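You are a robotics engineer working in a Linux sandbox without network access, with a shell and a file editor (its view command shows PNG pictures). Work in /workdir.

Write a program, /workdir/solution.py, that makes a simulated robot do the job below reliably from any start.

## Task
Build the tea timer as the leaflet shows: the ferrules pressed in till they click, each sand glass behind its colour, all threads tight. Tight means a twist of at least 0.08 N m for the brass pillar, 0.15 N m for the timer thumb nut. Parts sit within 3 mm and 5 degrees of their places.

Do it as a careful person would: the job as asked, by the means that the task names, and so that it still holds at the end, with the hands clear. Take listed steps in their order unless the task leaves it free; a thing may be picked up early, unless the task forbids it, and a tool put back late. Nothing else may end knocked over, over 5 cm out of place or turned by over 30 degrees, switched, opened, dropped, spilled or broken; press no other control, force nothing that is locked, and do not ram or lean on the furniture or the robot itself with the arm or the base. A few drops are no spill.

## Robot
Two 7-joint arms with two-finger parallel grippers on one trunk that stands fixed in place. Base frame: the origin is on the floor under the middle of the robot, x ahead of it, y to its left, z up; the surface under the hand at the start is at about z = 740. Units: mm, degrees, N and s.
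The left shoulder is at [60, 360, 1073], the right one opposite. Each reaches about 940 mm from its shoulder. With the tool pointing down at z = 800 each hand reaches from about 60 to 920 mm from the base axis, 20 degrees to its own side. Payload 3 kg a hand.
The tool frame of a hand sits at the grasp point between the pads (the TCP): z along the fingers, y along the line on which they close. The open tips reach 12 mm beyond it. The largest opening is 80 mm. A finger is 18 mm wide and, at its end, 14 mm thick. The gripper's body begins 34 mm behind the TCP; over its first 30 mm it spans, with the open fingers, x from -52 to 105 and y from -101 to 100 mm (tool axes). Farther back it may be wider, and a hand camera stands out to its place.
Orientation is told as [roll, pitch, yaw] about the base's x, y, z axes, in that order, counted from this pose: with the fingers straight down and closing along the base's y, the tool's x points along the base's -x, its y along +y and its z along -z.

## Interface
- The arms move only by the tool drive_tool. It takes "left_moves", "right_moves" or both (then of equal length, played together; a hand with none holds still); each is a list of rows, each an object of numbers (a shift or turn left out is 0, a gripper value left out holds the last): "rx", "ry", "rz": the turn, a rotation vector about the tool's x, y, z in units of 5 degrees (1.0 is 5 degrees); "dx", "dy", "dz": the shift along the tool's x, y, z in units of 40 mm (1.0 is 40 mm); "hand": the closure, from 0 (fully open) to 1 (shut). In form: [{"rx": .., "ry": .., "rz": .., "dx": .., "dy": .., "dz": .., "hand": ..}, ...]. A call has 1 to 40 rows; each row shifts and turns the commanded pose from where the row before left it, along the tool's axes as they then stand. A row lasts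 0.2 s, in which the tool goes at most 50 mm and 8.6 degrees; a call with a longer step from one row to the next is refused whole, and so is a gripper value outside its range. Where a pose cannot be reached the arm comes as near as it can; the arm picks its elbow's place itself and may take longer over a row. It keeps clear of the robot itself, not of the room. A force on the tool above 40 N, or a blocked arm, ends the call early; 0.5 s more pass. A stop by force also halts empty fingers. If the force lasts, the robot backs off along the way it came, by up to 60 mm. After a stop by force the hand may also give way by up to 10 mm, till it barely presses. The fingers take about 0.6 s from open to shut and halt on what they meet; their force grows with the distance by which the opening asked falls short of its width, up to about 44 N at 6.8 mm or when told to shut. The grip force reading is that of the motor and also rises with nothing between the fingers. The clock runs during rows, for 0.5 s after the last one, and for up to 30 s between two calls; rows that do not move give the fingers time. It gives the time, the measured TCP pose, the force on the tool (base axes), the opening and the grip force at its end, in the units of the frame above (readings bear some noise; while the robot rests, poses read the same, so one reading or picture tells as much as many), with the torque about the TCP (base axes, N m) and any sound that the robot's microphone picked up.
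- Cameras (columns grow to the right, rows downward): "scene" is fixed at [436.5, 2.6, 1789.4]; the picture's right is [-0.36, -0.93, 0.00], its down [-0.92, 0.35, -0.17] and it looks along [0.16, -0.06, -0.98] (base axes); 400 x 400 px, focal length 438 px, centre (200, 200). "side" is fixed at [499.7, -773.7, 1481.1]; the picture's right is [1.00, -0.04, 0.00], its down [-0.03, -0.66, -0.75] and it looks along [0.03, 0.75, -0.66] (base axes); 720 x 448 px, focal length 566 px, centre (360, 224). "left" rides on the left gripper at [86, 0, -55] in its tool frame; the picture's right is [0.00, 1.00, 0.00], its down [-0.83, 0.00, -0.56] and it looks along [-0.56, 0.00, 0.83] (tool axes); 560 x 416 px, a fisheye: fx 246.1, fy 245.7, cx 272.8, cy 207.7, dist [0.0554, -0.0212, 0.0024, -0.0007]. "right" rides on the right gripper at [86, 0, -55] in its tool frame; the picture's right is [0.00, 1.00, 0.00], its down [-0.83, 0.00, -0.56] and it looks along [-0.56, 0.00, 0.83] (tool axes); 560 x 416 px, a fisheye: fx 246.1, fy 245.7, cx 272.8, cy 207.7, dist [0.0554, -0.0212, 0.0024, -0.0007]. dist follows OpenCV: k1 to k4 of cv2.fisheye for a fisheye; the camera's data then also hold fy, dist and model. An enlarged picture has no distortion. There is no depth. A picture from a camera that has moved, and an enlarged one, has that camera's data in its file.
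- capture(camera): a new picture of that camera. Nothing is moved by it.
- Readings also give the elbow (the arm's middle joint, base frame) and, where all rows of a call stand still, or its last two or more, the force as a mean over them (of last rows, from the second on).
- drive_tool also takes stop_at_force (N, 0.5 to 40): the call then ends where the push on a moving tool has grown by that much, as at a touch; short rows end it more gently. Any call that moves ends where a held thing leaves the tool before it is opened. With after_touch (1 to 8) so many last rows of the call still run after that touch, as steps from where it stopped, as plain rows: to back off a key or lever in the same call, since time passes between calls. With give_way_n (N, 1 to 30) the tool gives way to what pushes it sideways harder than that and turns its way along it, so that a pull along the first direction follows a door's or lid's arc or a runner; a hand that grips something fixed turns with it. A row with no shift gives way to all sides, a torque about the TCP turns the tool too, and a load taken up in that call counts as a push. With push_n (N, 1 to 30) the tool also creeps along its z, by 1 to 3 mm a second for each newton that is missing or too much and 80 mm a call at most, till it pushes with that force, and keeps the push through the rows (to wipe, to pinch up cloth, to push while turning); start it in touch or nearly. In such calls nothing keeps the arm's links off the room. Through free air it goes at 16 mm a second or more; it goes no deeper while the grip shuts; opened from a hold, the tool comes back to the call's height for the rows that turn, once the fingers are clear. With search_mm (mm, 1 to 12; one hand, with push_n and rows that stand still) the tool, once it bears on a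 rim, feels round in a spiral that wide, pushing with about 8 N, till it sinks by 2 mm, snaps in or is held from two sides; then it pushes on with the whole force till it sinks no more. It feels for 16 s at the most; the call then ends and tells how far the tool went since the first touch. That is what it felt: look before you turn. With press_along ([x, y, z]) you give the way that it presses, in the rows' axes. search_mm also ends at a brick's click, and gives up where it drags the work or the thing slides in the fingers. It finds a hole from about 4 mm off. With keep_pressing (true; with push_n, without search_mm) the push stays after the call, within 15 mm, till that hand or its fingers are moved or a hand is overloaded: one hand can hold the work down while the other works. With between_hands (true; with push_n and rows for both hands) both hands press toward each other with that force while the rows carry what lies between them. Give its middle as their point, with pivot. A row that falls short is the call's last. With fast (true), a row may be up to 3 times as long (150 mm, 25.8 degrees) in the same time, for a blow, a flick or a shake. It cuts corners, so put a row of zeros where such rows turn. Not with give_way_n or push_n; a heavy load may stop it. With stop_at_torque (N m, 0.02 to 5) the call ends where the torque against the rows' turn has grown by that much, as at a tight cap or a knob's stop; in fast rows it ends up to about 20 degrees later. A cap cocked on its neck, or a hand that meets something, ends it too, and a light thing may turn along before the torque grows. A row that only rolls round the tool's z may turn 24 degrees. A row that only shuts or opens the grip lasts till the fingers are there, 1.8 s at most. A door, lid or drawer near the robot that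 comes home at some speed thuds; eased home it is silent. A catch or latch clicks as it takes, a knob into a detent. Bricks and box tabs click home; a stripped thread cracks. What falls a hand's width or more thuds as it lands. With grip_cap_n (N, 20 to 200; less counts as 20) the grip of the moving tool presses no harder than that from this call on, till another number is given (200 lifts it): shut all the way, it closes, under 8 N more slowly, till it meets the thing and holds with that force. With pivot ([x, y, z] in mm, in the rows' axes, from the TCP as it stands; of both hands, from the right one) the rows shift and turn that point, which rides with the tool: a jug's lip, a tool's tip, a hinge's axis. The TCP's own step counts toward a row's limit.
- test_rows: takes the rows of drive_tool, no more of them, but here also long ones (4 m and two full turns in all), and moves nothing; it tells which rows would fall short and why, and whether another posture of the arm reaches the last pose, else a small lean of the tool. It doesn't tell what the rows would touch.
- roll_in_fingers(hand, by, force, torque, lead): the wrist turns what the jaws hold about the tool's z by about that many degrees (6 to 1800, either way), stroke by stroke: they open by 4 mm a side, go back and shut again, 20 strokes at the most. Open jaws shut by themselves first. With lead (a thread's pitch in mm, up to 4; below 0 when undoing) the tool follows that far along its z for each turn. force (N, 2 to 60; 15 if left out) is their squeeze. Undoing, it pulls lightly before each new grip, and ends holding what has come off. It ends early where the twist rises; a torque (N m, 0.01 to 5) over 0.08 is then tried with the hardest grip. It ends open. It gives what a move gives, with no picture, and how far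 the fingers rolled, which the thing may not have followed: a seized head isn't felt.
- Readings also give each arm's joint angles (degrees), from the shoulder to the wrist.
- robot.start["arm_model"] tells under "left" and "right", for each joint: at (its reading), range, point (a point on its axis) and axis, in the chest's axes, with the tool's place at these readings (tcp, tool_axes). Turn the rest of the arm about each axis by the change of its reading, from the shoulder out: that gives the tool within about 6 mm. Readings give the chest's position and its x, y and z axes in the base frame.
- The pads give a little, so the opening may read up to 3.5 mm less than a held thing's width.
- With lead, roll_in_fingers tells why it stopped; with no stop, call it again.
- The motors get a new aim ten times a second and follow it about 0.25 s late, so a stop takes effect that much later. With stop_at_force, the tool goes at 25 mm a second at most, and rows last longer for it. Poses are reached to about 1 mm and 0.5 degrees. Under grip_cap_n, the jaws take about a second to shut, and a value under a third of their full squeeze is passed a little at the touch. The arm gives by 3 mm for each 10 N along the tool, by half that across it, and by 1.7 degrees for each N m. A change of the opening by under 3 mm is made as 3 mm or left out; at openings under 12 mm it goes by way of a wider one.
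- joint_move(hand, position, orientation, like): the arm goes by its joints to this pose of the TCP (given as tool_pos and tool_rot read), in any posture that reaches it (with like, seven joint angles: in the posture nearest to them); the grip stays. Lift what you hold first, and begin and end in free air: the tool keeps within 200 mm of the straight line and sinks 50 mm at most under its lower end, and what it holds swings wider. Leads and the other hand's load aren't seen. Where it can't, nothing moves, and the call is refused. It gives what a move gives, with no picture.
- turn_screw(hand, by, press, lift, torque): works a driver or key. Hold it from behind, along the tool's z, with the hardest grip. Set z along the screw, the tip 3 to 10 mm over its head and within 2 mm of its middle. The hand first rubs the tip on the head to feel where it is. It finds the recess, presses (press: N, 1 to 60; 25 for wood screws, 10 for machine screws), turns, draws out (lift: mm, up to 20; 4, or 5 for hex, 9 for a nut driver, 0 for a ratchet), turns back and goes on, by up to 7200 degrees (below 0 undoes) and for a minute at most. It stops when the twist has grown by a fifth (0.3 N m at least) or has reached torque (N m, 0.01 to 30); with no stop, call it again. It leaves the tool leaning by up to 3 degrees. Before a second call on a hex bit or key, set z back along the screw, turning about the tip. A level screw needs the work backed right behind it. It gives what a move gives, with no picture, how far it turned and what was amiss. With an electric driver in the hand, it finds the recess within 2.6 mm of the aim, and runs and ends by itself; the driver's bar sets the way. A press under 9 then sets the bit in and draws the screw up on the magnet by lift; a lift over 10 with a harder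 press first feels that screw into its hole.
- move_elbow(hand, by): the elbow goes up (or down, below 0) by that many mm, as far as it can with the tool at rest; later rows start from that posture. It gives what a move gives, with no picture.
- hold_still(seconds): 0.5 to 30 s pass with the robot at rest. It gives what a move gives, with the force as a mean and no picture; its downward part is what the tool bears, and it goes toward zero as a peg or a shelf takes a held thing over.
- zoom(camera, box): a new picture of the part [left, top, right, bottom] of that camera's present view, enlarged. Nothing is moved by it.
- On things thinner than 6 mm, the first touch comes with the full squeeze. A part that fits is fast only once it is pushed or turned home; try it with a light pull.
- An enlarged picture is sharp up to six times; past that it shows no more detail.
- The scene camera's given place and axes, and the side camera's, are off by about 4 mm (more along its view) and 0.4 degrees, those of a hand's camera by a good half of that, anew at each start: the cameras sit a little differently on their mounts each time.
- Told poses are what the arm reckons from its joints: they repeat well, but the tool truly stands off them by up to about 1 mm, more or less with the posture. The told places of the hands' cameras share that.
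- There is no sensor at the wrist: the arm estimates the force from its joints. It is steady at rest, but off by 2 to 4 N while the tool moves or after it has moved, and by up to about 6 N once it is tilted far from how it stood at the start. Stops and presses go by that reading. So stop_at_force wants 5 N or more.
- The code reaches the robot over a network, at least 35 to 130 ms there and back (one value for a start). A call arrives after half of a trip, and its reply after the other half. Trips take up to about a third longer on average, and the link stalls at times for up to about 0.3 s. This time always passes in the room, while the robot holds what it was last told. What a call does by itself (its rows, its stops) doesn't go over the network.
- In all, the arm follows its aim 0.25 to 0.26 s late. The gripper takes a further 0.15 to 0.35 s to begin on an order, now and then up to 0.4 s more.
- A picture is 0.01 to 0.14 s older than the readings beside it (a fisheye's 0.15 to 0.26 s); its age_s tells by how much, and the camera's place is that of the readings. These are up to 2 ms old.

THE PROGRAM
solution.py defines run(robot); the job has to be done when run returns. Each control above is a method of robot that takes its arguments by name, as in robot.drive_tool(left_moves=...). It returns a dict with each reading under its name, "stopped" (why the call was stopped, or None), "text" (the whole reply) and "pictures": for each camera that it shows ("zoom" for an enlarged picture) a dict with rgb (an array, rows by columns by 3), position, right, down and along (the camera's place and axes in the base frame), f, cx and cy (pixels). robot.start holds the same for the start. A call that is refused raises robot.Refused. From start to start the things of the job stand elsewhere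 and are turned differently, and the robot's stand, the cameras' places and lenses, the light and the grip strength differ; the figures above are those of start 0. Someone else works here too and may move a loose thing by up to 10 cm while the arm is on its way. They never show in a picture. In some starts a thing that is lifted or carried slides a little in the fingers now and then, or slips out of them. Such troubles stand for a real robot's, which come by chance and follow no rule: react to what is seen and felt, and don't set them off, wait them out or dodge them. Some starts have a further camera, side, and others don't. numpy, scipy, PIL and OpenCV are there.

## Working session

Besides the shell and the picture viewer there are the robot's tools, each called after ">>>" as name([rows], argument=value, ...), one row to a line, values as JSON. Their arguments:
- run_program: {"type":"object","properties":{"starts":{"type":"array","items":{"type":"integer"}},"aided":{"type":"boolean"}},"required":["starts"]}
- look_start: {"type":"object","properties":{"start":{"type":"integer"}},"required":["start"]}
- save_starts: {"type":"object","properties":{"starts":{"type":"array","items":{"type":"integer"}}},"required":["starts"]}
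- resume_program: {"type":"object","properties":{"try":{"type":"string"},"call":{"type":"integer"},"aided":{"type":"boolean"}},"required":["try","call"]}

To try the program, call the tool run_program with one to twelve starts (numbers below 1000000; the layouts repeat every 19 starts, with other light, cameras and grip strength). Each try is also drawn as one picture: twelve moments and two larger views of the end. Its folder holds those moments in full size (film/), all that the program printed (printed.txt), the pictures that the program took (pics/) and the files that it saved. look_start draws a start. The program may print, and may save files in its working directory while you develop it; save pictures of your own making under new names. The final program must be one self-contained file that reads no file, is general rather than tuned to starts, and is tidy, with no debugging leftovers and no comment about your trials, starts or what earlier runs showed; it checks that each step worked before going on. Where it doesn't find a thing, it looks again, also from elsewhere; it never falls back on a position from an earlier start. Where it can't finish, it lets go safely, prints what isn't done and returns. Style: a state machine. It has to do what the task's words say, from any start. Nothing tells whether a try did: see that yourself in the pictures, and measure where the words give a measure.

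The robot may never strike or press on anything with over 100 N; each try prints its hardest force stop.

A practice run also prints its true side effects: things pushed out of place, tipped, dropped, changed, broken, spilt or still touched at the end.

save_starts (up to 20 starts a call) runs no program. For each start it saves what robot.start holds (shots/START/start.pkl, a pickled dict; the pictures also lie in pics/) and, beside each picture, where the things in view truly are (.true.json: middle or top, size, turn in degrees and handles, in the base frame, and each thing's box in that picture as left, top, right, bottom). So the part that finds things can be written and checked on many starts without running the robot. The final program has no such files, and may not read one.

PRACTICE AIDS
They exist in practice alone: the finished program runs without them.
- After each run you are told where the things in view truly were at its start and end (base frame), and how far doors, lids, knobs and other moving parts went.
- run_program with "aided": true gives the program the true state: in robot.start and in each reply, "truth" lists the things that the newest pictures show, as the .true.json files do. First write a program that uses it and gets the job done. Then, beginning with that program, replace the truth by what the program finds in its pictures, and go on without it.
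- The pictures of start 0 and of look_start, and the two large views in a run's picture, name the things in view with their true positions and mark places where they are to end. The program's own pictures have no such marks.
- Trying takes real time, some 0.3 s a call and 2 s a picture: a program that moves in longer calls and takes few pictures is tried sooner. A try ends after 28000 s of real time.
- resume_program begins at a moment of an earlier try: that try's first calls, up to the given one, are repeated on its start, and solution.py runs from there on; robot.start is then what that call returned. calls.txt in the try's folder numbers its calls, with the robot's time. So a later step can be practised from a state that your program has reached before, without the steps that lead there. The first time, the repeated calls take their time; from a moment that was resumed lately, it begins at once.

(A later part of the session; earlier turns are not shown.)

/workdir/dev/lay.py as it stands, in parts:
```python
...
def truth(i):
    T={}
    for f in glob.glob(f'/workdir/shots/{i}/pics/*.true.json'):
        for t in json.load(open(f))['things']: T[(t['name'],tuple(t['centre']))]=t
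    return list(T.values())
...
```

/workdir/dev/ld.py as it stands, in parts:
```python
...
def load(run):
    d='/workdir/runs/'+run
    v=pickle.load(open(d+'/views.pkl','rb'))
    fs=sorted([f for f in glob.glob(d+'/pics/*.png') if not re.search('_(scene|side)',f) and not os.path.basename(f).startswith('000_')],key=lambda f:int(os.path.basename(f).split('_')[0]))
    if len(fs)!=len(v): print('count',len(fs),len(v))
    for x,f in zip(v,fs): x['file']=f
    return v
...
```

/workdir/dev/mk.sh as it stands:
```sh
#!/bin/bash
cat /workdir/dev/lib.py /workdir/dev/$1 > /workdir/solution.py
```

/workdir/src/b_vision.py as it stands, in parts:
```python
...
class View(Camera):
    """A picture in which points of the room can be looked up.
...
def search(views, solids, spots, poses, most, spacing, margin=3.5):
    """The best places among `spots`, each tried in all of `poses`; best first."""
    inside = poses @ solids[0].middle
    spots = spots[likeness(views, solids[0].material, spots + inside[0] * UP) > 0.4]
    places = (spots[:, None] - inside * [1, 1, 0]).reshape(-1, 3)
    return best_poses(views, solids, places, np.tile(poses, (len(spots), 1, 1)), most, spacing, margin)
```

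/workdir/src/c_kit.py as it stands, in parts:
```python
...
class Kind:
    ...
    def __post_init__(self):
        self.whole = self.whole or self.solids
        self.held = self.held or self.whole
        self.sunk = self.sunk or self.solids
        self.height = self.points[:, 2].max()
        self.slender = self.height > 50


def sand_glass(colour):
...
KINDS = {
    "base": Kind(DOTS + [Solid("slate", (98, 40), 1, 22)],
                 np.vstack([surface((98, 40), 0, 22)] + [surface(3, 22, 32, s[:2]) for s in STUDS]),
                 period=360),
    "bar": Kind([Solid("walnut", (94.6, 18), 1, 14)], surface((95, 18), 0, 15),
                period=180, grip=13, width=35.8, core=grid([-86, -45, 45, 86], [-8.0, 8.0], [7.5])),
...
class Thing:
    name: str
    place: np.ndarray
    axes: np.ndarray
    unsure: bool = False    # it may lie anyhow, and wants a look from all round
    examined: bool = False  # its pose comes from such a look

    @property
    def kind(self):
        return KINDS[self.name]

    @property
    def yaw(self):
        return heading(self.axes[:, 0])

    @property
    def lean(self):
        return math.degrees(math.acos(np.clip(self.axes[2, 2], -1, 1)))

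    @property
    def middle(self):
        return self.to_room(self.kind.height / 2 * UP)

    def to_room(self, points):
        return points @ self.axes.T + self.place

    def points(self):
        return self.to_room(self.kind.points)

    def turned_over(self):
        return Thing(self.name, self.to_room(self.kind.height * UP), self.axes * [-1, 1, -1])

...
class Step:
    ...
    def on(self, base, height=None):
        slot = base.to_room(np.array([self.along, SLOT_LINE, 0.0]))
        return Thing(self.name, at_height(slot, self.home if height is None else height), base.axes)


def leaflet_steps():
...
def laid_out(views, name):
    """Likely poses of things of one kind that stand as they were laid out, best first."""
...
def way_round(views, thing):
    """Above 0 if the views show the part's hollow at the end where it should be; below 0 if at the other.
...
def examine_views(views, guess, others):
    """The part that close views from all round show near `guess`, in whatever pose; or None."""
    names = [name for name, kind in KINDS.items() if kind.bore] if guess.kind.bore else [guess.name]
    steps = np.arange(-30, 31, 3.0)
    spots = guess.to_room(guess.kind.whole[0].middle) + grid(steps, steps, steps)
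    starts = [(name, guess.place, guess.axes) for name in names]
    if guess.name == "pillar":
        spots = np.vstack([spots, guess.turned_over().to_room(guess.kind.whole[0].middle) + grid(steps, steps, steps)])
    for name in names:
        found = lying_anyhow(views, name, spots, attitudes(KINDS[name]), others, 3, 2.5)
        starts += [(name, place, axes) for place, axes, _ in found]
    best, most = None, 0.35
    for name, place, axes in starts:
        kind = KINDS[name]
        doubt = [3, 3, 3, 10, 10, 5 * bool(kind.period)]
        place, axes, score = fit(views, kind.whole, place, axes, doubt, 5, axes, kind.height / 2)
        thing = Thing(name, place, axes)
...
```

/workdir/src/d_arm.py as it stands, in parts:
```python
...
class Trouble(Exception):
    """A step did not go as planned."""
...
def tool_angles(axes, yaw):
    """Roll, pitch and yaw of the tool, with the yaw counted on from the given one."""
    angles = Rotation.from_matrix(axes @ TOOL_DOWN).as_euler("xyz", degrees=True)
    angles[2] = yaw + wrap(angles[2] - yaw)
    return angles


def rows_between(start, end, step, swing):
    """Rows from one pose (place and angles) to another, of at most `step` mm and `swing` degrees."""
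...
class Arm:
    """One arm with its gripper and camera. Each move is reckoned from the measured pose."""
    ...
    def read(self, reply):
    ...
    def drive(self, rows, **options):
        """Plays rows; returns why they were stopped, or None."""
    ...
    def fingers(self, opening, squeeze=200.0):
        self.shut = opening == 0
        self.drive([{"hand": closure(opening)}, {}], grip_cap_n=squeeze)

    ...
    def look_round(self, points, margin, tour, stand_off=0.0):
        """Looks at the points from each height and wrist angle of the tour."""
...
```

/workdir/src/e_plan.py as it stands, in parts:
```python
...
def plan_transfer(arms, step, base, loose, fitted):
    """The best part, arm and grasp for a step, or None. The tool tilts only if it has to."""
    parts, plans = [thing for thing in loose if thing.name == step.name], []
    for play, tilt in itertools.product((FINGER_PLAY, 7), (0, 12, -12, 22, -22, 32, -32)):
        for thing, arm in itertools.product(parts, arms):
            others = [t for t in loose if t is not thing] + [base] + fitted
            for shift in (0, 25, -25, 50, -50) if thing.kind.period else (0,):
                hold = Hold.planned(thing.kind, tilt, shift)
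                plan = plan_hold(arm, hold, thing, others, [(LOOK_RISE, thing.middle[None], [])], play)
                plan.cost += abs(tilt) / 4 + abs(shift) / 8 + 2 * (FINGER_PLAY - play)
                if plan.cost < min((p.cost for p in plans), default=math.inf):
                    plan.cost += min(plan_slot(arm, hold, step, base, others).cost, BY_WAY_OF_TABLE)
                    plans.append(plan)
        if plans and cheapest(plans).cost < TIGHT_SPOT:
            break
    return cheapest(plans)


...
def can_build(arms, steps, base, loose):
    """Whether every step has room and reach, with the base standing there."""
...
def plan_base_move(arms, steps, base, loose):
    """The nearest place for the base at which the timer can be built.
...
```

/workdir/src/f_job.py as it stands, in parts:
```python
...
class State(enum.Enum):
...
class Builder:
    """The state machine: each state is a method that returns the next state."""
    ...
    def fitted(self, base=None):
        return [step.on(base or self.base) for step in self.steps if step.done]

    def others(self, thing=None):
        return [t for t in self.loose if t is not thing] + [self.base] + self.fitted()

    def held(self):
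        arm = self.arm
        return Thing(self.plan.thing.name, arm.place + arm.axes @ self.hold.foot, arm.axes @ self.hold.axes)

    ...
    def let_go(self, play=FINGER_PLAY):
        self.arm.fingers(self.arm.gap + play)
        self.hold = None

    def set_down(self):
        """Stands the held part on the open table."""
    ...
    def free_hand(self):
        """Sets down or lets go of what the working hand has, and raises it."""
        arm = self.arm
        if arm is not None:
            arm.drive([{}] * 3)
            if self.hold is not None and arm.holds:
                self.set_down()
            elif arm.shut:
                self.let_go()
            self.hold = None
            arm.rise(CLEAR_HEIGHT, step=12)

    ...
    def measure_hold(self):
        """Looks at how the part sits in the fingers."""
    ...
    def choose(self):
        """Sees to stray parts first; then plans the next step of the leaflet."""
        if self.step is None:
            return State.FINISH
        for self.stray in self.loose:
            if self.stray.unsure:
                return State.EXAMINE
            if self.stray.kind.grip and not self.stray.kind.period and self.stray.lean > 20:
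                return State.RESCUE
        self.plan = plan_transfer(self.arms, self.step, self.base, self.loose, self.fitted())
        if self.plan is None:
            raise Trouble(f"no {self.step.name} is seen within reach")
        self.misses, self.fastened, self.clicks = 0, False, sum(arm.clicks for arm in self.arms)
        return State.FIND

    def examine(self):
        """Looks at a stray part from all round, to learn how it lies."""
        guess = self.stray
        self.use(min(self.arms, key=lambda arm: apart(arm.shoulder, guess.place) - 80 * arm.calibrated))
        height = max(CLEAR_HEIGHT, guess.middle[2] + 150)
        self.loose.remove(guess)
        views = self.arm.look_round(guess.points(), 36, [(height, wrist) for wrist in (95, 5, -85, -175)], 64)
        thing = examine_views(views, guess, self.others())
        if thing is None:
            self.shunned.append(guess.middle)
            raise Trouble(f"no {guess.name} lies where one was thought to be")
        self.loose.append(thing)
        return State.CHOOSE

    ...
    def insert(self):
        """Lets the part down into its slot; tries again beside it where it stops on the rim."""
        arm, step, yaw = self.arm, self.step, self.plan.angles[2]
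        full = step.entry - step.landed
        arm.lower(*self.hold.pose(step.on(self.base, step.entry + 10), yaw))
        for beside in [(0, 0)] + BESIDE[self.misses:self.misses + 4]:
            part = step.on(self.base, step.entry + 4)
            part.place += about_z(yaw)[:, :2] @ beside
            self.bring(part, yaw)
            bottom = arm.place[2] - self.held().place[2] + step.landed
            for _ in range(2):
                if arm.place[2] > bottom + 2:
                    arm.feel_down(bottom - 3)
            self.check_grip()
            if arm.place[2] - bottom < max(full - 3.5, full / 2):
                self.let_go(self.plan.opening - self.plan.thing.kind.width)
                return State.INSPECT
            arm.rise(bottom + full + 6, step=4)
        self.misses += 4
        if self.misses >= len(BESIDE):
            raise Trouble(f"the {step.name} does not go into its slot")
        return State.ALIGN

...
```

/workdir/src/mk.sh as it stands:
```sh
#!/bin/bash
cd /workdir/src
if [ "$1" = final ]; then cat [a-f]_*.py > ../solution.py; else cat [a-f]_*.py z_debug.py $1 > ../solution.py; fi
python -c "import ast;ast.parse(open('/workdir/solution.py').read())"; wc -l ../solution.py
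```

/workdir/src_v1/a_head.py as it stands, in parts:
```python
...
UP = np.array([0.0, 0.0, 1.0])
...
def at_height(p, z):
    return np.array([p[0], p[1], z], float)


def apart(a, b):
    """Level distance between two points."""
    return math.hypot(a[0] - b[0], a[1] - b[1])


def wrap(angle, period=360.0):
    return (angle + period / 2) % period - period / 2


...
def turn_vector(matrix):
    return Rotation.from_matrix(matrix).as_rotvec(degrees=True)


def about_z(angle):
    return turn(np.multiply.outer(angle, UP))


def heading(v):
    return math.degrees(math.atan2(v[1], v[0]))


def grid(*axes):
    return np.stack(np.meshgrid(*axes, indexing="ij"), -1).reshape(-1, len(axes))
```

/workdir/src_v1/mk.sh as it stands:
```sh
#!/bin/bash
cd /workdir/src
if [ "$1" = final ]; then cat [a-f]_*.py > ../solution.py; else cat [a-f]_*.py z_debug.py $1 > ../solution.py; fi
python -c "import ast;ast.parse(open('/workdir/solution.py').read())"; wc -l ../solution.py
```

```bash
cd /workdir/src
python - <<'E'
s=open('e_plan.py').read()
s=s.replace('''    parts, plans = [thing for thing in loose if thing.name == step.name], []
''','''    parts, plans = [thing for thing in loose if thing.name == step.name], []
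    parts = [thing for thing in parts if thing.examined] or parts  # a stray one may be in the way
''')
open('e_plan.py','w').write(s)
s=open('f_job.py').read()
s=s.replace("self.let_go(self.plan.opening - self.plan.thing.kind.width)","self.let_go()")
s=s.replace('''        for self.stray in self.loose:
            if self.stray.unsure:
                return State.EXAMINE
            if self.stray.kind.grip and not self.stray.kind.period and self.stray.lean > 20:
                return State.RESCUE
''','''        self.stray = next((thing for thing in self.loose if thing.unsure or thing.fallen), None)
        if self.stray:
            return State.EXAMINE if self.stray.unsure else State.RESCUE
''')
s=s.replace('''        views = self.arm.look_round(guess.points(), 36, [(height, wrist) for wrist in (95, 5, -85, -175)], 64)
''','''        tour = [(height, wrist) for wrist in (95, 5, -85, -175)]
        views = self.arm.look_round(guess.points(), guess.kind.range + 6, tour, stand_off=64)
''')
open('f_job.py','w').write(s)
s=open('c_kit.py').read()
s=s.replace('''        self.slender = self.height > 50
''','''        self.slender = self.height > 50
        self.range = max(30, self.height / 2)  # how far from where it is thought to be a stray one is sought
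''')
s=s.replace('''    @property
    def middle(self):
        return self.to_room(self.kind.height / 2 * UP)
''','''    @property
    def fallen(self):
        return not self.kind.period and self.lean > 20

    @property
    def middle(self):
        return self.to_room(self.kind.height / 2 * UP)
''')
s=s.replace('''    steps = np.arange(-30, 31, 3.0)
    spots = guess.to_room(guess.kind.whole[0].middle) + grid(steps, steps, steps)
    starts = [(name, guess.place, guess.axes) for name in names]
    if guess.name == "pillar":
        spots = np.vstack([spots, guess.turned_over().to_room(guess.kind.whole[0].middle) + grid(steps, steps, steps)])
''','''    steps = np.arange(-guess.kind.range, guess.kind.range + 1, 3.0)
    spots = guess.middle + grid(steps, steps, steps)
    starts = [(name, guess.place, guess.axes) for name in names]
''')
open('c_kit.py','w').write(s)
E
cat > z_debug.py <<'E'


# ---- development only
import pickle as _pk, sys as _sys, os as _os, traceback as _tb, builtins as _bi, resource as _rs, time as _tm
np.set_printoptions(precision=2, suppress=True, linewidth=200)
_D = dict(views=[], t=0, truth=[], b=None, n=0, fits=[], surveys=[])
_LOG = open('log.txt', 'w')
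def _log(*a): _bi.print(*a, file=_LOG, flush=True)
def print(*a):
    _log('>>', *a)
    if 'fitted' not in str(a[0]): _bi.print(f"#{_D['n']}", *a)
def _tname(t):
    n = t['name'].split(); return n[0] + ' glass' if n[-1] == 'glass' else n[-1]
def _true(name, place):
    ts = [t for t in _D['truth'] if _tname(t) == name]
    return min(ts, key=lambda t: apart(t['centre'], place)) if ts else None
def _near(name, place):
    t = _true(name, place)
    return f" TRUE{t['centre']} z{t['foot_top_z'][0]} yaw{t['yaw']} tilt{t['tilt']}" if t else ''
def _why(r):
    s = r.get('stopped') or ''
    for k, v in (('changed by as much', 'TOUCH'), ('torque asked', 'TIGHT')):
        if k in s: return v + ' ' + ' '.join(s.split()[2:4]) * (v == 'TOUCH')
    return s[:140]
class _Spy:
    def __init__(s, r): s._r = r
    def __getattr__(s, k):
        v = getattr(s._r, k)
        if k in ('start', 'Refused'): return v
        def call(**kw):
            r = v(**kw); _D['n'] += 1
            _D['t'] = r.get('time', _D['t'])
            if r.get('pictures'): _D['truth'] = r.get('truth') or []
            side = kw.get('hand') or ('left' if 'left_moves' in kw else 'right')
            heard = [l for l in r['text'].splitlines() if l.startswith('heard')]
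            if k == 'test_rows':
                if 'every row is in reach' not in r['text']: _log('      test_rows:', r['text'][:200].replace('\n', ' '))
            elif side + '_tool_pos' in r and (r.get('stopped') or heard or k == 'roll_in_fingers'):
                _log(f"      #{_D['n']} {_D['t']:.0f} {k[:5]} p{r[side+'_tool_pos']} F{r[side+'_ft_force']} gap {r[side+'_finger_gap']} {r.get('fingers rolled','')} {_why(r)} {heard or ''}")
            elif heard: _log('      ', k, heard)
            return r
        return call
_fit = fit
def fit(views, solids, place, axes, doubt, reach=4.0, frame=np.eye(3), about=0.0):
    r = _fit(views, solids, place, axes, doubt, reach, frame, about)
    _D['fits'].append(r[2])
    return r
_look = Arm.look
def _lk(self, points=None, margin=0.0):
    v = _look(self, points, margin); b = _D['b']; _D['fits'] = []
    _D['views'].append(dict(n=_D['n'], caller=_sys._getframe(1).f_code.co_name, state=_D.get('state'), side=self.side, mount=self.mount, truth=_D['truth'],
        step=b.step and (b.step.name, b.step.along), hold=b.hold and (b.hold.foot, b.hold.axes), hand=v.hand, white=v.white,
        things=[(t.name, t.place.copy(), t.axes.copy(), t.unsure, t.examined) for t in (b.others() if b.base else [])],
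        stray=b.stray and (b.stray.name, b.stray.place.copy(), b.stray.axes.copy()), target=b.plan and (b.plan.thing.name, b.plan.thing.place.copy(), b.plan.thing.axes.copy()),
        pic=dict(f=v.f[0], fy=v.f[1], cx=v.centre[0], cy=v.centre[1], model='fisheye' if v.dist is not None else None, dist=v.dist,
                 position=v.told[0], right=v.told[1][0], down=v.told[1][1], along=v.told[1][2])))
    return v
Arm.look = _lk
def _sc(): return ' sc%.2f' % max(_D['fits'], default=0)
def _desc(t): return 'None' if t is None else f"{t.name} mid{t.middle} z{t.place[2]:.1f} lean {t.lean:.0f} hd {heading(t.axes[:, 0 if t.kind.period else 2]):.1f}" + _near(t.name, t.middle)
def _fn(name, after):
    f = globals()[name]
    def g(*a):
        r = f(*a); _log(f"   #{_D['n']} {name}: {after(r, *a)}"); return r
    globals()[name] = g
_fn('calibrate', lambda r, v, b: f"{r[0]} rms {r[2]:.2f} {r[1].place[:2]} {r[1].yaw:.1f}" + _near('base', b.place))
_fn('base_seen', lambda r, v, g: (f"{r.place[:2]} {r.yaw:.2f}" if r else 'None') + _sc() + _near('base', g.place)[:40])
_fn('standing_seen', lambda r, v, g: _desc(r) + _sc())
_fn('sunk_seen', lambda r, v, s, b: _desc(r) + _sc())
_fn('examine_views', lambda r, v, g, o: _desc(r) + _sc() + (' way %.3f' % way_round(v, r) if r and r.kind.bore else '') + ('' if r else _near(g.name, g.place)))
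_fn('held_seen', lambda r, v, g: (f"foot {(g.place - v.hand[0]) @ v.hand[1]} -> {(r.place - v.hand[0]) @ v.hand[1]} turn {turn_vector(r.axes @ g.axes.T) @ v.hand[1]} gap {v.hand[2]} mid{r.middle}" if r else 'None') + ' sc%.2f,%.2f' % tuple(_D['fits'][-2:]) + _near(g.name, g.place))
def _wrap(name, after):
    f = getattr(Builder, name)
    def g(self, *a):
        if name.upper() in State.__members__: _D['state'] = name
        c = _tm.process_time()
        r = f(self, *a)
        s = after(self, r, *a)
        if s is not None: _log(f"   #{_D['n']} {_D['t']:.0f}s {name}: {s}" + (' cpu%.0f' % (_tm.process_time() - c) if _tm.process_time() - c > 5 else ''))
        return r
    setattr(Builder, name, g)
_wrap('survey', lambda b, r: ' '.join(f"{t.name[:5]}({t.place[0]:.0f},{t.place[1]:.0f}{',%.0f,l%.0f?' % (t.middle[2], t.lean) if t.unsure else ''})" for t in [b.base] + b.loose))
_wrap('choose', lambda b, r: r.name if r is not State.FIND else f"{b.step.name} {b.step.along} {b.plan.arm.side} cost {b.plan.cost:.0f} angles {b.plan.angles} open {b.plan.opening:.0f}")
_wrap('bring', lambda b, r, part, yaw: f"miss {((b.held().place - part.place) @ b.arm.axes)} off {((b.held().place - b.step.on(b.base).place) @ about_z(yaw))[:2]} lean {b.held().lean:.1f}")
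_wrap('lift', lambda b, r: f"{b.arm.side} cost {b.plan.cost:.0f} at {b.plan.place} {b.plan.angles} gap {b.arm.gap}" if _D['state'] == 'rescue' else None)
_wrap('set_down', lambda b, r: f"{b.loose[-1].place} {b.arm.angles}")
_wrap('calibrate', lambda b, r: r.name)
_wrap('insert', lambda b, r: r.name)
_wrap('inspect', lambda b, r: r.name + ' ' + b.plan.arm.side)
for _n in ('find', 'grasp', 'screw', 'press', 'move_base', 'align', 'recover', 'examine', 'rescue', 'finish'): _wrap(_n, lambda b, r: None)
def run(robot):
    b = _D['b'] = Builder(_Spy(robot))
    _log(_os.getcwd())
    if '_setup' in globals(): _setup(b)
    try:
        b.run()
    except Exception:
        _log(_tb.format_exc()); raise
    finally:
        _pk.dump(_D['views'], open('views.pkl', 'wb'))
        print('END t=%.0f undone %d surveys %d mem %dMB' % (_D['t'], sum(not s.done for s in b.steps), b.surveys, _rs.getrusage(0).ru_maxrss / 1024))
E
./mk.sh
cat > ../dev/p1.py <<'E'
import time,pickle,sys
exec(open('/workdir/dev/sol.py').read())
from lay import truth
class FakeRobot: pass
def tname(t):
    n=t['name'].split(); return n[0]+' glass' if n[-1]=='glass' else n[-1]
def world(i):
    st=pickle.load(open(f'/workdir/shots/{i}/start.pkl','rb')); r=FakeRobot(); r.start=st
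    arms=[Arm(r,s) for s in('right','left')]; T=[]
    for t in truth(i)+truth(i+19):
        n=tname(t)
        if n in KINDS and n!='leaflet' and not any(x.name==n and apart(x.place,t['centre'])<5 for x in T): T.append(Thing(n,at_height(t['centre'],KINDS[n].rest),about_z(t['yaw'])))
    p,a,_=laid_out([View(st['pictures']['scene'])],'leaflet')[0]; T.append(Thing('leaflet',p,a))
    base=[t for t in T if t.name=='base'][0]; T.remove(base)
    return arms,base,T
tl=lambda p:-tool_angles(p.hold.axes.T,0)[1]
if __name__=='__main__':
  for i in range(19):
    arms,base,loose=world(i); fitted=[]; t0=time.time()
    s='d%s leaf%s'%([round(apart(a.shoulder,base.place)) for a in arms],loose[-1].place[:2].round())
    if not can_build(arms,leaflet_steps(),base,loose):
        m=plan_base_move(arms,leaflet_steps(),base,loose)
        s+=' MOVE '+(str((m[0].side,round(m[1]),(m[2].place-base.place)[:2],wrap(m[2].yaw-base.yaw),m[3])) if m else 'none')+' %.1fs\n  '%(time.time()-t0)
        if m: base=m[2]
    for step in leaflet_steps():
        p=plan_transfer(arms,step,base,loose,fitted)
        if p is None: s+=f' {step.name[:3]}:--'; loose.remove([t for t in loose if t.name==step.name][0])
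        else: s+=f' {step.name[:1]}:{p.arm.side[0]}{p.cost:.0f}'+(f't{tl(p):.0f}' if abs(tl(p))>1 else '')+(f's{p.hold.foot[0]:.0f}' if step.name=='bar' and abs(p.hold.foot[0])>10 else ''); loose.remove(p.thing)
        fitted.append(step.on(base))
    print(i,s,'%.1fs'%(time.time()-t0))
E
cd ../dev; python p1.py
```

```text
1679 ../solution.py
0 d[467, 675] leaf[950.  60.] p:r0 p:r0 f:r28 f:l12 f:l28 g:l1 y:l0 r:l0 b:r4 n:l2 n:r2 1.1s
1 d[515, 641] leaf[970. -80.] p:r0 p:r0 f:r28 f:r12 f:l29 g:l1 y:l1 r:l1 b:r4 n:r2 n:r3 0.9s
2 d[727, 805] leaf[990. -60.] p:r2 p:r0 f:r28 f:r12 f:r28 g:l9t22 y:l6t12 r:l2 b:r4 n:r5 n:l2 0.8s
3 d[606, 653] leaf[910.  80.] p:r0 p:r0 f:r28 f:r12 f:l29 g:l0 y:l0 r:l1 b:r4 n:r2 n:r2 0.8s
4 d[636, 794] leaf[ 900. -100.] p:r0 p:r0 f:r28 f:r12 f:r28 g:l2 y:r4t12 r:l9t12 b:r4 n:r2 n:r2 0.8s
5 d[736, 786] leaf[ 950. -180.] MOVE ('right', 94, array([-24., -36.]), -20.0, np.float64(6.0)) 4.5s
   p:r1 p:r0 f:r29 f:r12 f:l29 g:l9t12 y:l8t22 r:l3 b:r4 n:r3 n:l24t12 5.0s
6 d[722, 793] leaf[1000.  -80.] p:r0 p:r2 f:r28 f:r12 f:r20t-12 g:l6t12 y:l5 r:l3 b:r4 n:r2 n:r4 1.2s
7 d[718, 637] leaf[920.  80.] p:r2 p:l2 f:l28 f:l12 f:r28 g:l1 y:l0 r:l1 b:l4 n:l2 n:l2 0.9s
8 d[755, 645] leaf[990. 120.] p:r0 p:r7t12 f:l28 f:l12 f:l29 g:l0 y:l1 r:l1 b:l4 n:r2 n:l15t22 0.8s
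9 d[593, 463] leaf[ 960. -100.] p:r0 p:r1 f:r28 f:l12 f:l28 g:l1 y:l0 r:l0 b:r4 n:r2 n:r2 0.9s
10 d[736, 711] leaf[990. -80.] p:r0 p:r4t12 f:r28 f:l12 f:l29 g:l1 y:l0 r:l1 b:r4 n:r2 n:r6t12 0.8s
11 d[478, 598] leaf[890. -60.] p:r0 p:r0 f:r28 f:r12 f:l29 g:l1 y:l1 r:l1 b:r4 n:r2 n:r3 0.7s
12 d[691, 643] leaf[1030.   40.] p:r4 p:r5t12 f:l28 f:l12 f:l28 g:l1 y:l0 r:l0 b:r4 n:l2 n:r2 0.8s
13 d[751, 702] leaf[940.  60.] p:r0 p:r5t12 f:r28 f:r12 f:l30 g:l1 y:l0 r:l0 b:r4 n:r2 n:l2 0.9s
14 d[710, 749] leaf[950.   0.] p:r0 p:r3 f:r28 f:r12 f:l29 g:l1 y:l1 r:l1 b:r4 n:r2 n:r6 0.8s
15 d[567, 575] leaf[920.  40.] p:r0 p:r0 f:r28 f:r12 f:l29 g:l0 y:l1 r:l1 b:r4 n:r2 n:r2 1.0s
16 d[579, 678] leaf[920.  80.] p:r0 p:r0 f:l28 f:l12 f:r28 g:l1 y:l0 r:l1 b:r4 n:l2 n:l2 1.1s
17 d[775, 820] leaf[1050.   20.] MOVE ('right', 98, array([-84., -24.]), 0.0, np.float64(6.0)) 2.2s
   p:r1 p:r3 f:r29 f:l14 f:l28 g:l5t12 y:l7 r:l6t12 b:r4 n:r7 n:l2 2.5s
18 d[668, 849] leaf[ 980. -120.] p:r0 p:r0 f:r28 f:r12 f:r29 g:r4t12 y:r1 r:r8t12 b:r4 n:r2 n:r2 0.6s
```

```bash
cd /workdir/dev
cat > drop.py <<'E'

_TESTS = {20: ['ferrule', 'nut', 'pillar', 'nut'], 22: ['pillar', 'green glass', 'ferrule', 'bar'], 7: ['nut', 'ferrule', 'ferrule', 'red glass'], 25: ['bar', 'yellow glass', 'nut', 'pillar']}
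def _setup(b):
    import re
    m = re.search(r'start(\d+)', _os.getcwd()); n = int(m.group(1)) if m else -1
    if n not in _TESTS: return
    full = leaflet_steps()
    b.steps = [next(s for s in leaflet_steps() if s.name == name) for name in _TESTS[n]]
    b.base_moves = 3
    st = dict(dropped=False); rng = np.random.default_rng(n)
    def align():
        arm = b.arm
        if not st['dropped']:
            st['dropped'] = True
            goal = arm.place + (b.step.on(b.base).place - arm.place) * [1, 1, 0] * rng.uniform(0.4, 0.9)
            rows = rows_between((arm.place, arm.angles), (goal, arm.angles), 35, 8)
            rows[max(0, len(rows) - 3)]['hand'] = 0.0
            try: arm.drive(rows + [{}, {}])
            except Trouble: pass
            arm.fingers(0)
            raise Trouble('TEST DROP ' + b.step.name)
        st['dropped'] = False
        b.measure_hold(); b.set_down(); b.loose[-1].unsure = False
        print('TEST OK', b.step.name)
        b.steps.pop(0); b.troubles = b.states = 0
        return State.CHOOSE
    b.align = align
E
head -3 ../runs/014_start1/printed.txt | cut -c1-200; ../src/mk.sh ../dev/drop.py
cat > log.sh <<'E'
#!/bin/bash
sed -E 's/ +/ /g; s/_seen//; s/\[ /[/g' /workdir/runs/$1/log.txt
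E
free -m; ps aux --sort=-rss | head -5 | cut -c1-200
```

```text
park 19.4 [-1.5 -0.1 -0.2] [-1.3, -26.1, -22.4, 149.9, -11.6, 55.0, -15.0] None ["left joints allow a turn about the tool's z of: [230.0, -190.0]"]
move 23.7 [-2.1  0.  -0.1] [36.4, 22.7, 10.8, 104.9, -5.3, 53.0, 8.4] None ["left joints allow a turn about the tool's z of: [240.0, -120.0]"]
wait 24.5 [-1.3  0.4 -0.3] [36.3, 22.6, 10.8, 105.1, -5.2, 52.8, 8.3] None ["left joints allow a turn about the tool's z of: [240.0, -120.0]"]
1706 ../solution.py
               total        used        free      shared  buff/cache   available
Mem:            3987         335        3526          13         344        3651
Swap:              0           0           0
USER       PID %CPU %MEM    VSZ   RSS TTY      STAT START   TIME COMMAND
root         1  0.3  0.3  65652 13164 ?        S<Ll 01:52   0:30 /process_api --firecracker-init --addr 0.0.0.0:2024 --max-ws-buffer-size 32768 --block-local-connections --log-vsock-port 5002 --contro
agent     3541  0.0  0.1   7112  4232 ?        R    04:40   0:00 ps aux --sort=-rss
agent      445  0.0  0.0   6016  3492 ?        Ss   01:52   0:00 bash /dev/fd/3
```

>>> run_program(starts=[2,8,20,22,7,25], aided=true)

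```text
start 2: the program ran to its end; ended at 585 s after 363 calls; force stops 0; side effects: none; picture: runs/015_start2/film.png
truly, at the start (base frame, mm): timer base middle [732.0, -83.0, 756.0], turned 149.0 degrees; green sand glass middle [762.0, 198.0, 791.0], turned -115.0 degrees; yellow sand glass middle [739.0, 148.0, 791.0], turned -115.0 degrees; red sand glass middle [786.0, 248.0, 791.0], turned -115.0 degrees; walnut bar middle [484.0, -185.0, 747.0], turned -21.0 degrees; brass pillar middle [767.0, -298.0, 804.0], turned -109.0 degrees; timer thumb nut middle [493.0, -62.0, 748.0], turned -18.0 degrees; brass pillar middle [741.0, -373.0, 804.0], turned -109.0 degrees; timer thumb nut middle [605.0, -384.0, 748.0], turned -118.0 degrees; brass ferrule middle [535.0, -2.0, 749.0], turned -126.0 degrees; brass ferrule middle [506.0, 151.0, 749.0], turned 89.0 degrees; brass ferrule middle [636.0, 86.0, 749.0], turned -70.0 degrees; pillar board middle [754.0, -335.0, 750.0], turned -109.0 degrees; glass holder middle [762.0, 198.0, 752.0], turned -115.0 degrees
truly, at the end (base frame, mm): timer base middle [732.0, -83.0, 756.0], turned 149.0 degrees; green sand glass middle [762.0, 198.0, 791.0], turned -115.0 degrees; yellow sand glass middle [739.0, 148.0, 791.0], turned -115.0 degrees; red sand glass middle [786.0, 248.0, 791.0], turned -115.0 degrees; walnut bar middle [484.0, -185.0, 747.0], turned -21.0 degrees; brass pillar middle [767.0, -298.0, 804.0], turned -109.0 degrees; timer thumb nut middle [493.0, -62.0, 748.0], turned -18.0 degrees; brass pillar middle [741.0, -373.0, 804.0], turned -109.0 degrees; timer thumb nut middle [605.0, -384.0, 748.0], turned -118.0 degrees; brass ferrule middle [535.0, -2.0, 749.0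], turned -126.0 degrees; brass ferrule middle [506.0, 151.0, 749.0], turned 89.0 degrees; brass ferrule middle [636.0, 86.0, 749.0], turned -70.0 degrees
#76 rescue: the fallen leaflet cannot be reached
#112 examine: no ferrule lies where one was thought to be
#149 rescue: the fallen leaflet cannot be reached
#199 rescue: the fallen leaflet cannot be reached
#223 rescue: the fallen leaflet cannot be reached
#246 rescue: the fallen leaflet cannot be reached
#269 rescue: the fallen leaflet cannot be reached
#292 rescue: the fallen leaflet cannot be reached
#315 rescue: the fallen leaflet cannot be reached
#338 rescue: the fallen leaflet cannot be reached
#361 rescue: the fallen leaflet cannot be reached
#361 not done: pillar, pillar, ferrule, ferrule, ferrule, green glass, yellow glass, red glass, bar, nut, nut
#363 END t=585 undone 11 surveys 11 mem 289MB

start 8: the program ran to its end; ended at 523 s after 322 calls; force stops 0; side effects: none; picture: runs/015_start8/film.png
truly, at the start (base frame, mm): timer base middle [654.0, 107.0, 756.0], turned 2.0 degrees; green sand glass middle [739.0, 290.0, 791.0], turned -66.0 degrees; yellow sand glass middle [761.0, 240.0, 791.0], turned -66.0 degrees; red sand glass middle [717.0, 341.0, 791.0], turned -66.0 degrees; walnut bar middle [543.0, -144.0, 747.0], turned -72.0 degrees; brass pillar middle [758.0, -180.0, 804.0], turned -75.0 degrees; timer thumb nut middle [823.0, 40.0, 748.0], turned -120.0 degrees; brass pillar middle [778.0, -257.0, 804.0], turned -75.0 degrees; timer thumb nut middle [723.0, -53.0, 748.0], turned 69.0 degrees; brass ferrule middle [482.0, 145.0, 749.0], turned 80.0 degrees; brass ferrule middle [580.0, 256.0, 749.0], turned 2.0 degrees; brass ferrule middle [647.0,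 208.0, 749.0], turned -99.0 degrees; glass holder middle [739.0, 290.0, 752.0], turned -66.0 degrees; caddy middle [500.0, -830.0, 775.0], turned 0.0 degrees
truly, at the end (base frame, mm): timer base middle [654.0, 107.0, 756.0], turned 2.0 degrees; green sand glass middle [739.0, 290.0, 791.0], turned -66.0 degrees; yellow sand glass middle [761.0, 240.0, 791.0], turned -66.0 degrees; red sand glass middle [717.0, 341.0, 791.0], turned -66.0 degrees; walnut bar middle [543.0, -144.0, 747.0], turned -72.0 degrees; brass pillar middle [758.0, -180.0, 804.0], turned -75.0 degrees; timer thumb nut middle [823.0, 40.0, 748.0], turned -120.0 degrees; brass pillar middle [778.0, -257.0, 804.0], turned -75.0 degrees; timer thumb nut middle [723.0, -53.0, 748.0], turned 69.0 degrees; brass ferrule middle [482.0, 145.0, 749.0], turned 80.0 degrees; brass ferrule middle [580.0, 256.0, 749.0], turned 2.0 degrees; brass ferrule middle [647.0, 208.0, 749.0], turned -99.0 degrees; caddy middle [500.0, -830.0, 775.0], turned 0.0 degrees
#76 rescue: the fallen leaflet cannot be reached
#100 rescue: the fallen leaflet cannot be reached
#123 rescue: the fallen leaflet cannot be reached
#146 rescue: the fallen leaflet cannot be reached
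#169 rescue: the fallen leaflet cannot be reached
#204 rescue: the fallen leaflet cannot be reached
#228 rescue: the fallen leaflet cannot be reached
#251 rescue: the fallen leaflet cannot be reached
#274 rescue: the fallen leaflet cannot be reached
#297 rescue: the fallen leaflet cannot be reached
#320 rescue: the fallen leaflet cannot be reached
#320 not done: pillar, pillar, ferrule, ferrule, ferrule, green glass, yellow glass, red glass, bar, nut, nut
#322 END t=523 undone 11 surveys 11 mem 271MB

start 20: the program ran to its end; ended at 523 s after 335 calls; force stops 0; side effects: none; picture: runs/015_start20/film.png
truly, at the start (base frame, mm): timer base middle [505.0, -101.0, 756.0], turned 0.0 degrees; green sand glass middle [734.0, 99.0, 791.0], turned -100.0 degrees; yellow sand glass middle [725.0, 45.0, 791.0], turned -100.0 degrees; red sand glass middle [743.0, 153.0, 791.0], turned -100.0 degrees; walnut bar middle [749.0, -89.0, 747.0], turned -178.0 degrees; brass pillar middle [763.0, -234.0, 804.0], turned -88.0 degrees; timer thumb nut middle [637.0, -164.0, 748.0], turned 90.0 degrees; brass pillar middle [766.0, -314.0, 804.0], turned -88.0 degrees; timer thumb nut middle [513.0, -310.0, 748.0], turned 158.0 degrees; brass ferrule middle [672.0, -24.0, 749.0], turned -133.0 degrees; brass ferrule middle [542.0, 140.0, 749.0], turned -169.0 degrees; brass ferrule middle [653.0, 276.0, 749.0], turned -87.0 degrees; glass holder middle [734.0, 99.0, 752.0], turned -100.0 degrees; pillar board middle [764.0, -274.0, 750.0], turned -88.0 degrees
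truly, at the end (base frame, mm): timer base middle [505.0, -101.0, 756.0], turned 0.0 degrees; green sand glass middle [734.0, 99.0, 791.0], turned -100.0 degrees; yellow sand glass middle [725.0, 45.0, 791.0], turned -100.0 degrees; red sand glass middle [743.0, 153.0, 791.0], turned -100.0 degrees; walnut bar middle [749.0, -89.0, 747.0], turned -178.0 degrees; brass pillar middle [763.0, -234.0, 804.0], turned -88.0 degrees; timer thumb nut middle [637.0, -164.0, 748.0], turned 90.0 degrees; brass pillar middle [766.0, -314.0, 804.0], turned -88.0 degrees; timer thumb nut middle [513.0, -310.0, 748.0], turned 158.0 degrees; brass ferrule middle [672.0, -24.0, 749.0], turned -133.0 degrees; brass ferrule middle [542.0, 140.0, 749.0], turned -169.0 degrees; brass ferrule middle [653.0, 276.0, 749.0], turned -87.0 degrees
#76 rescue: the fallen leaflet cannot be reached
#100 rescue: the fallen leaflet cannot be reached
#135 rescue: the fallen leaflet cannot be reached
#171 rescue: the fallen leaflet cannot be reached
#195 rescue: the fallen leaflet cannot be reached
#218 rescue: the fallen leaflet cannot be reached
#241 rescue: the fallen leaflet cannot be reached
#264 rescue: the fallen leaflet cannot be reached
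#287 rescue: the fallen leaflet cannot be reached
#310 rescue: the fallen leaflet cannot be reached
#333 rescue: the fallen leaflet cannot be reached
#333 not done: ferrule, nut, pillar, nut
#335 END t=522 undone 4 surveys 11 mem 270MB

start 22: the program ran to its end; ended at 659 s after 388 calls; force stops 0; side effects: none; picture: runs/015_start22/film.png
truly, at the start (base frame, mm): timer base middle [575.0, -41.0, 756.0], turned -12.0 degrees; green sand glass middle [686.0, 163.0, 791.0], turned -77.0 degrees; yellow sand glass middle [698.0, 110.0, 791.0], turned -77.0 degrees; red sand glass middle [673.0, 217.0, 791.0], turned -77.0 degrees; walnut bar middle [388.0, -198.0, 747.0], turned -2.0 degrees; brass pillar middle [650.0, -167.0, 804.0], turned -83.0 degrees; timer thumb nut middle [754.0, -161.0, 748.0], turned 9.0 degrees; brass pillar middle [661.0, -246.0, 804.0], turned -83.0 degrees; timer thumb nut middle [641.0, -328.0, 748.0], turned -27.0 degrees; brass ferrule middle [598.0, 50.0, 749.0], turned -93.0 degrees; brass ferrule middle [544.0, 163.0, 749.0], turned -8.0 degrees; brass ferrule middle [581.0, 309.0, 749.0], turned -63.0 degrees; pillar board middle [655.0, -207.0, 750.0], turned -83.0 degrees; glass holder middle [686.0, 163.0, 752.0], turned -77.0 degrees; leaflet middle [905.0, 84.0, 873.0], turned -88.0 degrees
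truly, at the end (base frame, mm): timer base middle [575.0, -41.0, 756.0], turned -12.0 degrees; green sand glass middle [686.0, 163.0, 791.0], turned -77.0 degrees; yellow sand glass middle [698.0, 110.0, 791.0], turned -77.0 degrees; red sand glass middle [673.0, 217.0, 791.0], turned -77.0 degrees; walnut bar middle [388.0, -198.0, 747.0], turned -2.0 degrees; brass pillar middle [650.0, -167.0, 804.0], turned -83.0 degrees; timer thumb nut middle [754.0, -161.0, 748.0], turned 9.0 degrees; brass pillar middle [661.0, -246.0, 804.0], turned -83.0 degrees; timer thumb nut middle [641.0, -328.0, 748.0], turned -27.0 degrees; brass ferrule middle [598.0, 50.0, 749.0], turned -93.0 degrees; brass ferrule middle [544.0, 163.0, 749.0], turned -8.0 degrees; brass ferrule middle [581.0, 309.0, 749.0], turned -63.0 degrees; caddy middle [450.0, -880.0, 775.0], turned 0.0 degrees
#83 rescue: the left arm was stopped: stopped in row 4 (left hand): the force on the tool changed by as much as was asked; the commanded pose now lies on the row's line, as far along as the tool got
#113 rescue: the left arm was stopped: stopped in row 3 (left hand): the force on the tool changed by as much as was asked; the commanded pose now lies on the row's line, as far along as the tool got
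#143 rescue: the left arm was stopped: stopped in row 4 (left hand): the force on the tool changed by as much as was asked; the commanded pose now lies on the row's line, as far along as the tool got
#174 rescue: the left arm was stopped: stopped in row 4 (left hand): the force on the tool changed by as much as was asked; the commanded pose now lies on the row's line, as far along as the tool got
#205 rescue: the left arm was stopped: stopped in row 4 (left hand): the force on the tool changed by as much as was asked; the commanded pose now lies on the row's line, as far along as the tool got
#236 rescue: the left arm was stopped: stopped in row 3 (left hand): the force on the tool changed by as much as was asked; the commanded pose now lies on the row's line, as far along as the tool got
#267 rescue: the left arm was stopped: stopped in row 4 (left hand): the force on the tool changed by as much as was asked; the commanded pose now lies on the row's line, as far along as the tool got
#298 rescue: the left arm was stopped: stopped in row 3 (left hand): the force on the tool changed by as much as was asked; the commanded pose now lies on the row's line, as far along as the tool got
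#329 rescue: the left arm was stopped: stopped in row 3 (left hand): the force on the tool changed by as much as was asked; the commanded pose now lies on the row's line, as far along as the tool got
#355 rescue: the fallen leaflet cannot be reached
#383 rescue: the left arm was stopped: stopped in row 4 (left hand): the force on the tool changed by as much as was asked; the commanded pose now lies on the row's line, as far along as the tool got
#383 not done: pillar, green glass, ferrule, bar
#388 END t=659 undone 4 surveys 11 mem 252MB

start 7: the program ran to its end; ended at 490 s after 309 calls; force stops 0; side effects: none; picture: runs/015_start7/film.png
truly, at the start (base frame, mm): timer base middle [630.0, 76.0, 756.0], turned -86.0 degrees; green sand glass middle [661.0, 369.0, 791.0], turned -104.0 degrees; yellow sand glass middle [648.0, 315.0, 791.0], turned -104.0 degrees; red sand glass middle [674.0, 422.0, 791.0], turned -104.0 degrees; walnut bar middle [433.0, -17.0, 747.0], turned -16.0 degrees; brass pillar middle [751.0, 18.0, 804.0], turned -102.0 degrees; timer thumb nut middle [641.0, 246.0, 748.0], turned -75.0 degrees; brass pillar middle [734.0, -61.0, 804.0], turned -102.0 degrees; timer thumb nut middle [489.0, 101.0, 748.0], turned -17.0 degrees; brass ferrule middle [478.0, 161.0, 749.0], turned -46.0 degrees; brass ferrule middle [521.0, 265.0, 749.0], turned 124.0 degrees; brass ferrule middle [468.0, 358.0, 749.0], turned -89.0 degrees; pillar board middle [742.0, -21.0, 750.0], turned -102.0 degrees; leaflet middle [919.0, 50.0, 873.0], turned -91.0 degrees; glass holder middle [661.0, 369.0, 752.0], turned -104.0 degrees
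truly, at the end (base frame, mm): timer base middle [630.0, 76.0, 756.0], turned -86.0 degrees; green sand glass middle [661.0, 369.0, 791.0], turned -104.0 degrees; yellow sand glass middle [648.0, 315.0, 791.0], turned -104.0 degrees; red sand glass middle [674.0, 422.0, 791.0], turned -104.0 degrees; walnut bar middle [433.0, -17.0, 747.0], turned -16.0 degrees; brass pillar middle [751.0, 18.0, 804.0], turned -102.0 degrees; timer thumb nut middle [641.0, 246.0, 748.0], turned -75.0 degrees; brass pillar middle [734.0, -61.0, 804.0], turned -102.0 degrees; timer thumb nut middle [489.0, 101.0, 748.0], turned -17.0 degrees; brass ferrule middle [478.0, 161.0, 749.0], turned -46.0 degrees; brass ferrule middle [521.0, 265.0, 749.0], turned 124.0 degrees; brass ferrule middle [468.0, 358.0, 749.0], turned -89.0 degrees; caddy middle [450.0, -780.0, 775.0], turned 0.0 degrees; glass holder middle [661.0, 369.0, 752.0], turned -104.0 degrees; honey middle [420.0, -865.0, 768.0], turned -20.0 degrees
#76 rescue: the fallen leaflet cannot be reached
#100 rescue: the fallen leaflet cannot be reached
#123 rescue: the fallen leaflet cannot be reached
#146 rescue: the fallen leaflet cannot be reached
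#169 rescue: the fallen leaflet cannot be reached
#192 rescue: the fallen leaflet cannot be reached
#215 rescue: the fallen leaflet cannot be reached
#238 rescue: the fallen leaflet cannot be reached
#261 rescue: the fallen leaflet cannot be reached
#284 rescue: the fallen leaflet cannot be reached
#307 rescue: the fallen leaflet cannot be reached
#307 not done: nut, ferrule, ferrule, red glass
#309 END t=490 undone 4 surveys 11 mem 247MB

start 25: the program ran to its end; ended at 452 s after 309 calls; force stops 0; side effects: none; picture: runs/015_start25/film.png
truly, at the start (base frame, mm): timer base middle [723.0, -75.0, 756.0], turned 76.0 degrees; green sand glass middle [719.0, 157.0, 791.0], turned -98.0 degrees; yellow sand glass middle [711.0, 103.0, 791.0], turned -98.0 degrees; red sand glass middle [726.0, 212.0, 791.0], turned -98.0 degrees; walnut bar middle [526.0, -196.0, 747.0], turned -50.0 degrees; brass pillar middle [764.0, -242.0, 804.0], turned -74.0 degrees; timer thumb nut middle [636.0, -215.0, 748.0], turned 168.0 degrees; brass pillar middle [786.0, -319.0, 804.0], turned -74.0 degrees; timer thumb nut middle [621.0, -405.0, 748.0], turned 90.0 degrees; brass ferrule middle [534.0, -39.0, 749.0], turned -128.0 degrees; brass ferrule middle [603.0, 100.0, 749.0], turned -82.0 degrees; brass ferrule middle [565.0, 174.0, 749.0], turned 155.0 degrees; glass holder middle [719.0, 157.0, 752.0], turned -98.0 degrees; pillar board middle [775.0, -280.0, 750.0], turned -74.0 degrees
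truly, at the end (base frame, mm): timer base middle [723.0, -75.0, 756.0], turned 76.0 degrees; green sand glass middle [719.0, 157.0, 791.0], turned -98.0 degrees; yellow sand glass middle [711.0, 103.0, 791.0], turned -98.0 degrees; red sand glass middle [726.0, 212.0, 791.0], turned -98.0 degrees; walnut bar middle [526.0, -196.0, 747.0], turned -50.0 degrees; brass pillar middle [764.0, -242.0, 804.0], turned -74.0 degrees; timer thumb nut middle [636.0, -215.0, 748.0], turned 168.0 degrees; brass pillar middle [786.0, -319.0, 804.0], turned -74.0 degrees; timer thumb nut middle [621.0, -405.0, 748.0], turned 90.0 degrees; brass ferrule middle [534.0, -39.0, 749.0], turned -128.0 degrees; brass ferrule middle [603.0, 100.0, 749.0], turned -82.0 degrees; brass ferrule middle [565.0, 174.0, 749.0], turned 155.0 degrees
#76 rescue: the fallen leaflet cannot be reached
#100 rescue: the fallen leaflet cannot be reached
#123 rescue: the fallen leaflet cannot be reached
#146 rescue: the fallen leaflet cannot be reached
#169 rescue: the fallen leaflet cannot be reached
#192 rescue: the fallen leaflet cannot be reached
#215 rescue: the fallen leaflet cannot be reached
#238 rescue: the fallen leaflet cannot be reached
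#261 rescue: the fallen leaflet cannot be reached
#284 rescue: the fallen leaflet cannot be reached
#307 rescue: the fallen leaflet cannot be reached
#307 not done: bar, yellow glass, nut, pillar
#309 END t=452 undone 4 surveys 11 mem 248MB
```

```bash
cd /workdir; sed -i 's/return not self.kind.period and self.lean > 20/return bool(self.kind.grip) and not self.kind.period and self.lean > 20/' src/c_kit.py; dev/log.sh 015_start2 | cut -c1-330 | head -16; for s in 8 20 22 7 25; do dev/log.sh 015_start$s | grep -c '?'; dev/log.sh 015_start$s | grep 'calibrate: \[' | cut -c1-200; done; dev/log.sh 015_start2 | grep -c '?'
```

```text
/workdir/runs/015_start2
 #23 32s survey: base(738,-85) bar(483,-187) pilla(743,-371) pilla(767,-295) ferru(508,151) ferru(638,87) green(768,195) red g(791,245) yello(743,149) nut(607,-385) nut(496,-64) board(759,-335) holde(764,195) leafl(990,-60) ferru(505,150,762,l0?) cpu20
 #49 calibrate: [0.77 1.75 2.25 -0.17 0.26 -0.02] rms 0.18 [732.71 -81.93] 149.8 TRUE[732.0, -83.0, 756.0] z740.0 yaw149.0 tilt0
 #76 calibrate: [-0.22 -0.81 2.48 0.1 0.08 0.01] rms 0.16 [732.36 -82.09] 149.5 TRUE[732.0, -83.0, 756.0] z740.0 yaw149.0 tilt0
 #76 139s calibrate: CHOOSE
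 #76 139s choose: RESCUE
>> rescue: the fallen leaflet cannot be reached
 #100 173s survey: base(732,-82) bar(483,-187) pilla(743,-371) pilla(767,-295) ferru(508,151) ferru(638,87) green(768,195) red g(791,245) yello(743,149) nut(607,-385) nut(496,-64) board(759,-335) holde(764,195) ferru(505,150,762,l0?) leafl(990,-60)
 #100 173s calibrate: CHOOSE
 #100 173s choose: EXAMINE
 #112 examine_views: None sc0.80 TRUE[506.0, 151.0, 749.0] z740.0 yaw89.0 tilt0
>> examine: no ferrule lies where one was thought to be
 #137 231s survey: base(732,-82) bar(483,-187) pilla(743,-371) pilla(767,-295) ferru(508,151) ferru(638,87) yello(743,149) nut(607,-385) nut(496,-64) board(759,-335) holde(764,195) ferru(535,-2,749,l0?) leafl(990,-60) green(743,188,860,l165?) red g(825,250,797,l30?) cpu7
 #137 231s calibrate: CHOOSE
 #137 231s choose: EXAMINE
 #149 examine_views: ferrule mid[535.3 -1.65 749.6 ] z740.6 lean 0 hd 0.0 TRUE[535.0, -2.0, 749.0] z740.0 yaw-126.0 tilt0 sc0.87 way 0.252
2
 #49 calibrate: [1.03 1.9 0.68 0.09 0. -0.02] rms 0.12 [653.93 106.74] 2.3 TRUE[654.0, 107.0, 756.0] z740.0 yaw2.0 tilt0
 #76 calibrate: [-1.71 2.34 2.73 -0.04 -0.06 -0.03] rms 0.17 [654.28 106.15] 2.8 TRUE[654.0, 107.0, 756.0] z740.0 yaw2.0 tilt0
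3
 #49 calibrate: [0.38 1.66 2.43 0.11 -0.12 -0.05] rms 0.23 [505.19 -102.32] 0.1 TRUE[505.0, -101.0, 756.0] z740.0 yaw0.0 tilt0
 #76 calibrate: [-0.23 2.48 -0.09 -0.11 0.17 -0.02] rms 0.14 [504.91 -101.82] -0.2 TRUE[505.0, -101.0, 756.0] z740.0 yaw0.0 tilt0
0
 #49 calibrate: [-0.65 1.17 0.94 0.15 0.03 -0.03] rms 0.15 [574.9 -40.09] -12.2 TRUE[575.0, -41.0, 756.0] z740.0 yaw-12.0 tilt0
 #77 calibrate: [2.62 -0.31 -0.1 -0.05 0.01 0. ] rms 0.13 [575.25 -40.43] -12.4 TRUE[575.0, -41.0, 756.0] z740.0 yaw-12.0 tilt0
0
 #49 calibrate: [-1.49 -2.27 2.19 -0.02 0.15 0.04] rms 0.15 [630.42 75.8 ] -85.6 TRUE[630.0, 76.0, 756.0] z740.0 yaw-86.0 tilt0
 #76 calibrate: [0.67 -3.18 0.16 -0.12 0.05 0.02] rms 0.13 [630.58 76.14] -85.5 TRUE[630.0, 76.0, 756.0] z740.0 yaw-86.0 tilt0
0
 #49 calibrate: [1.26 -1. -2.39 -0.07 -0. 0.01] rms 0.11 [723.07 -75.55] 75.8 TRUE[723.0, -75.0, 756.0] z740.0 yaw76.0 tilt0
 #76 calibrate: [0.24 0.16 1.66 -0.1 0.01 -0.01] rms 0.13 [723.6 -76.27] 76.0 TRUE[723.0, -75.0, 756.0] z740.0 yaw76.0 tilt0
4
```

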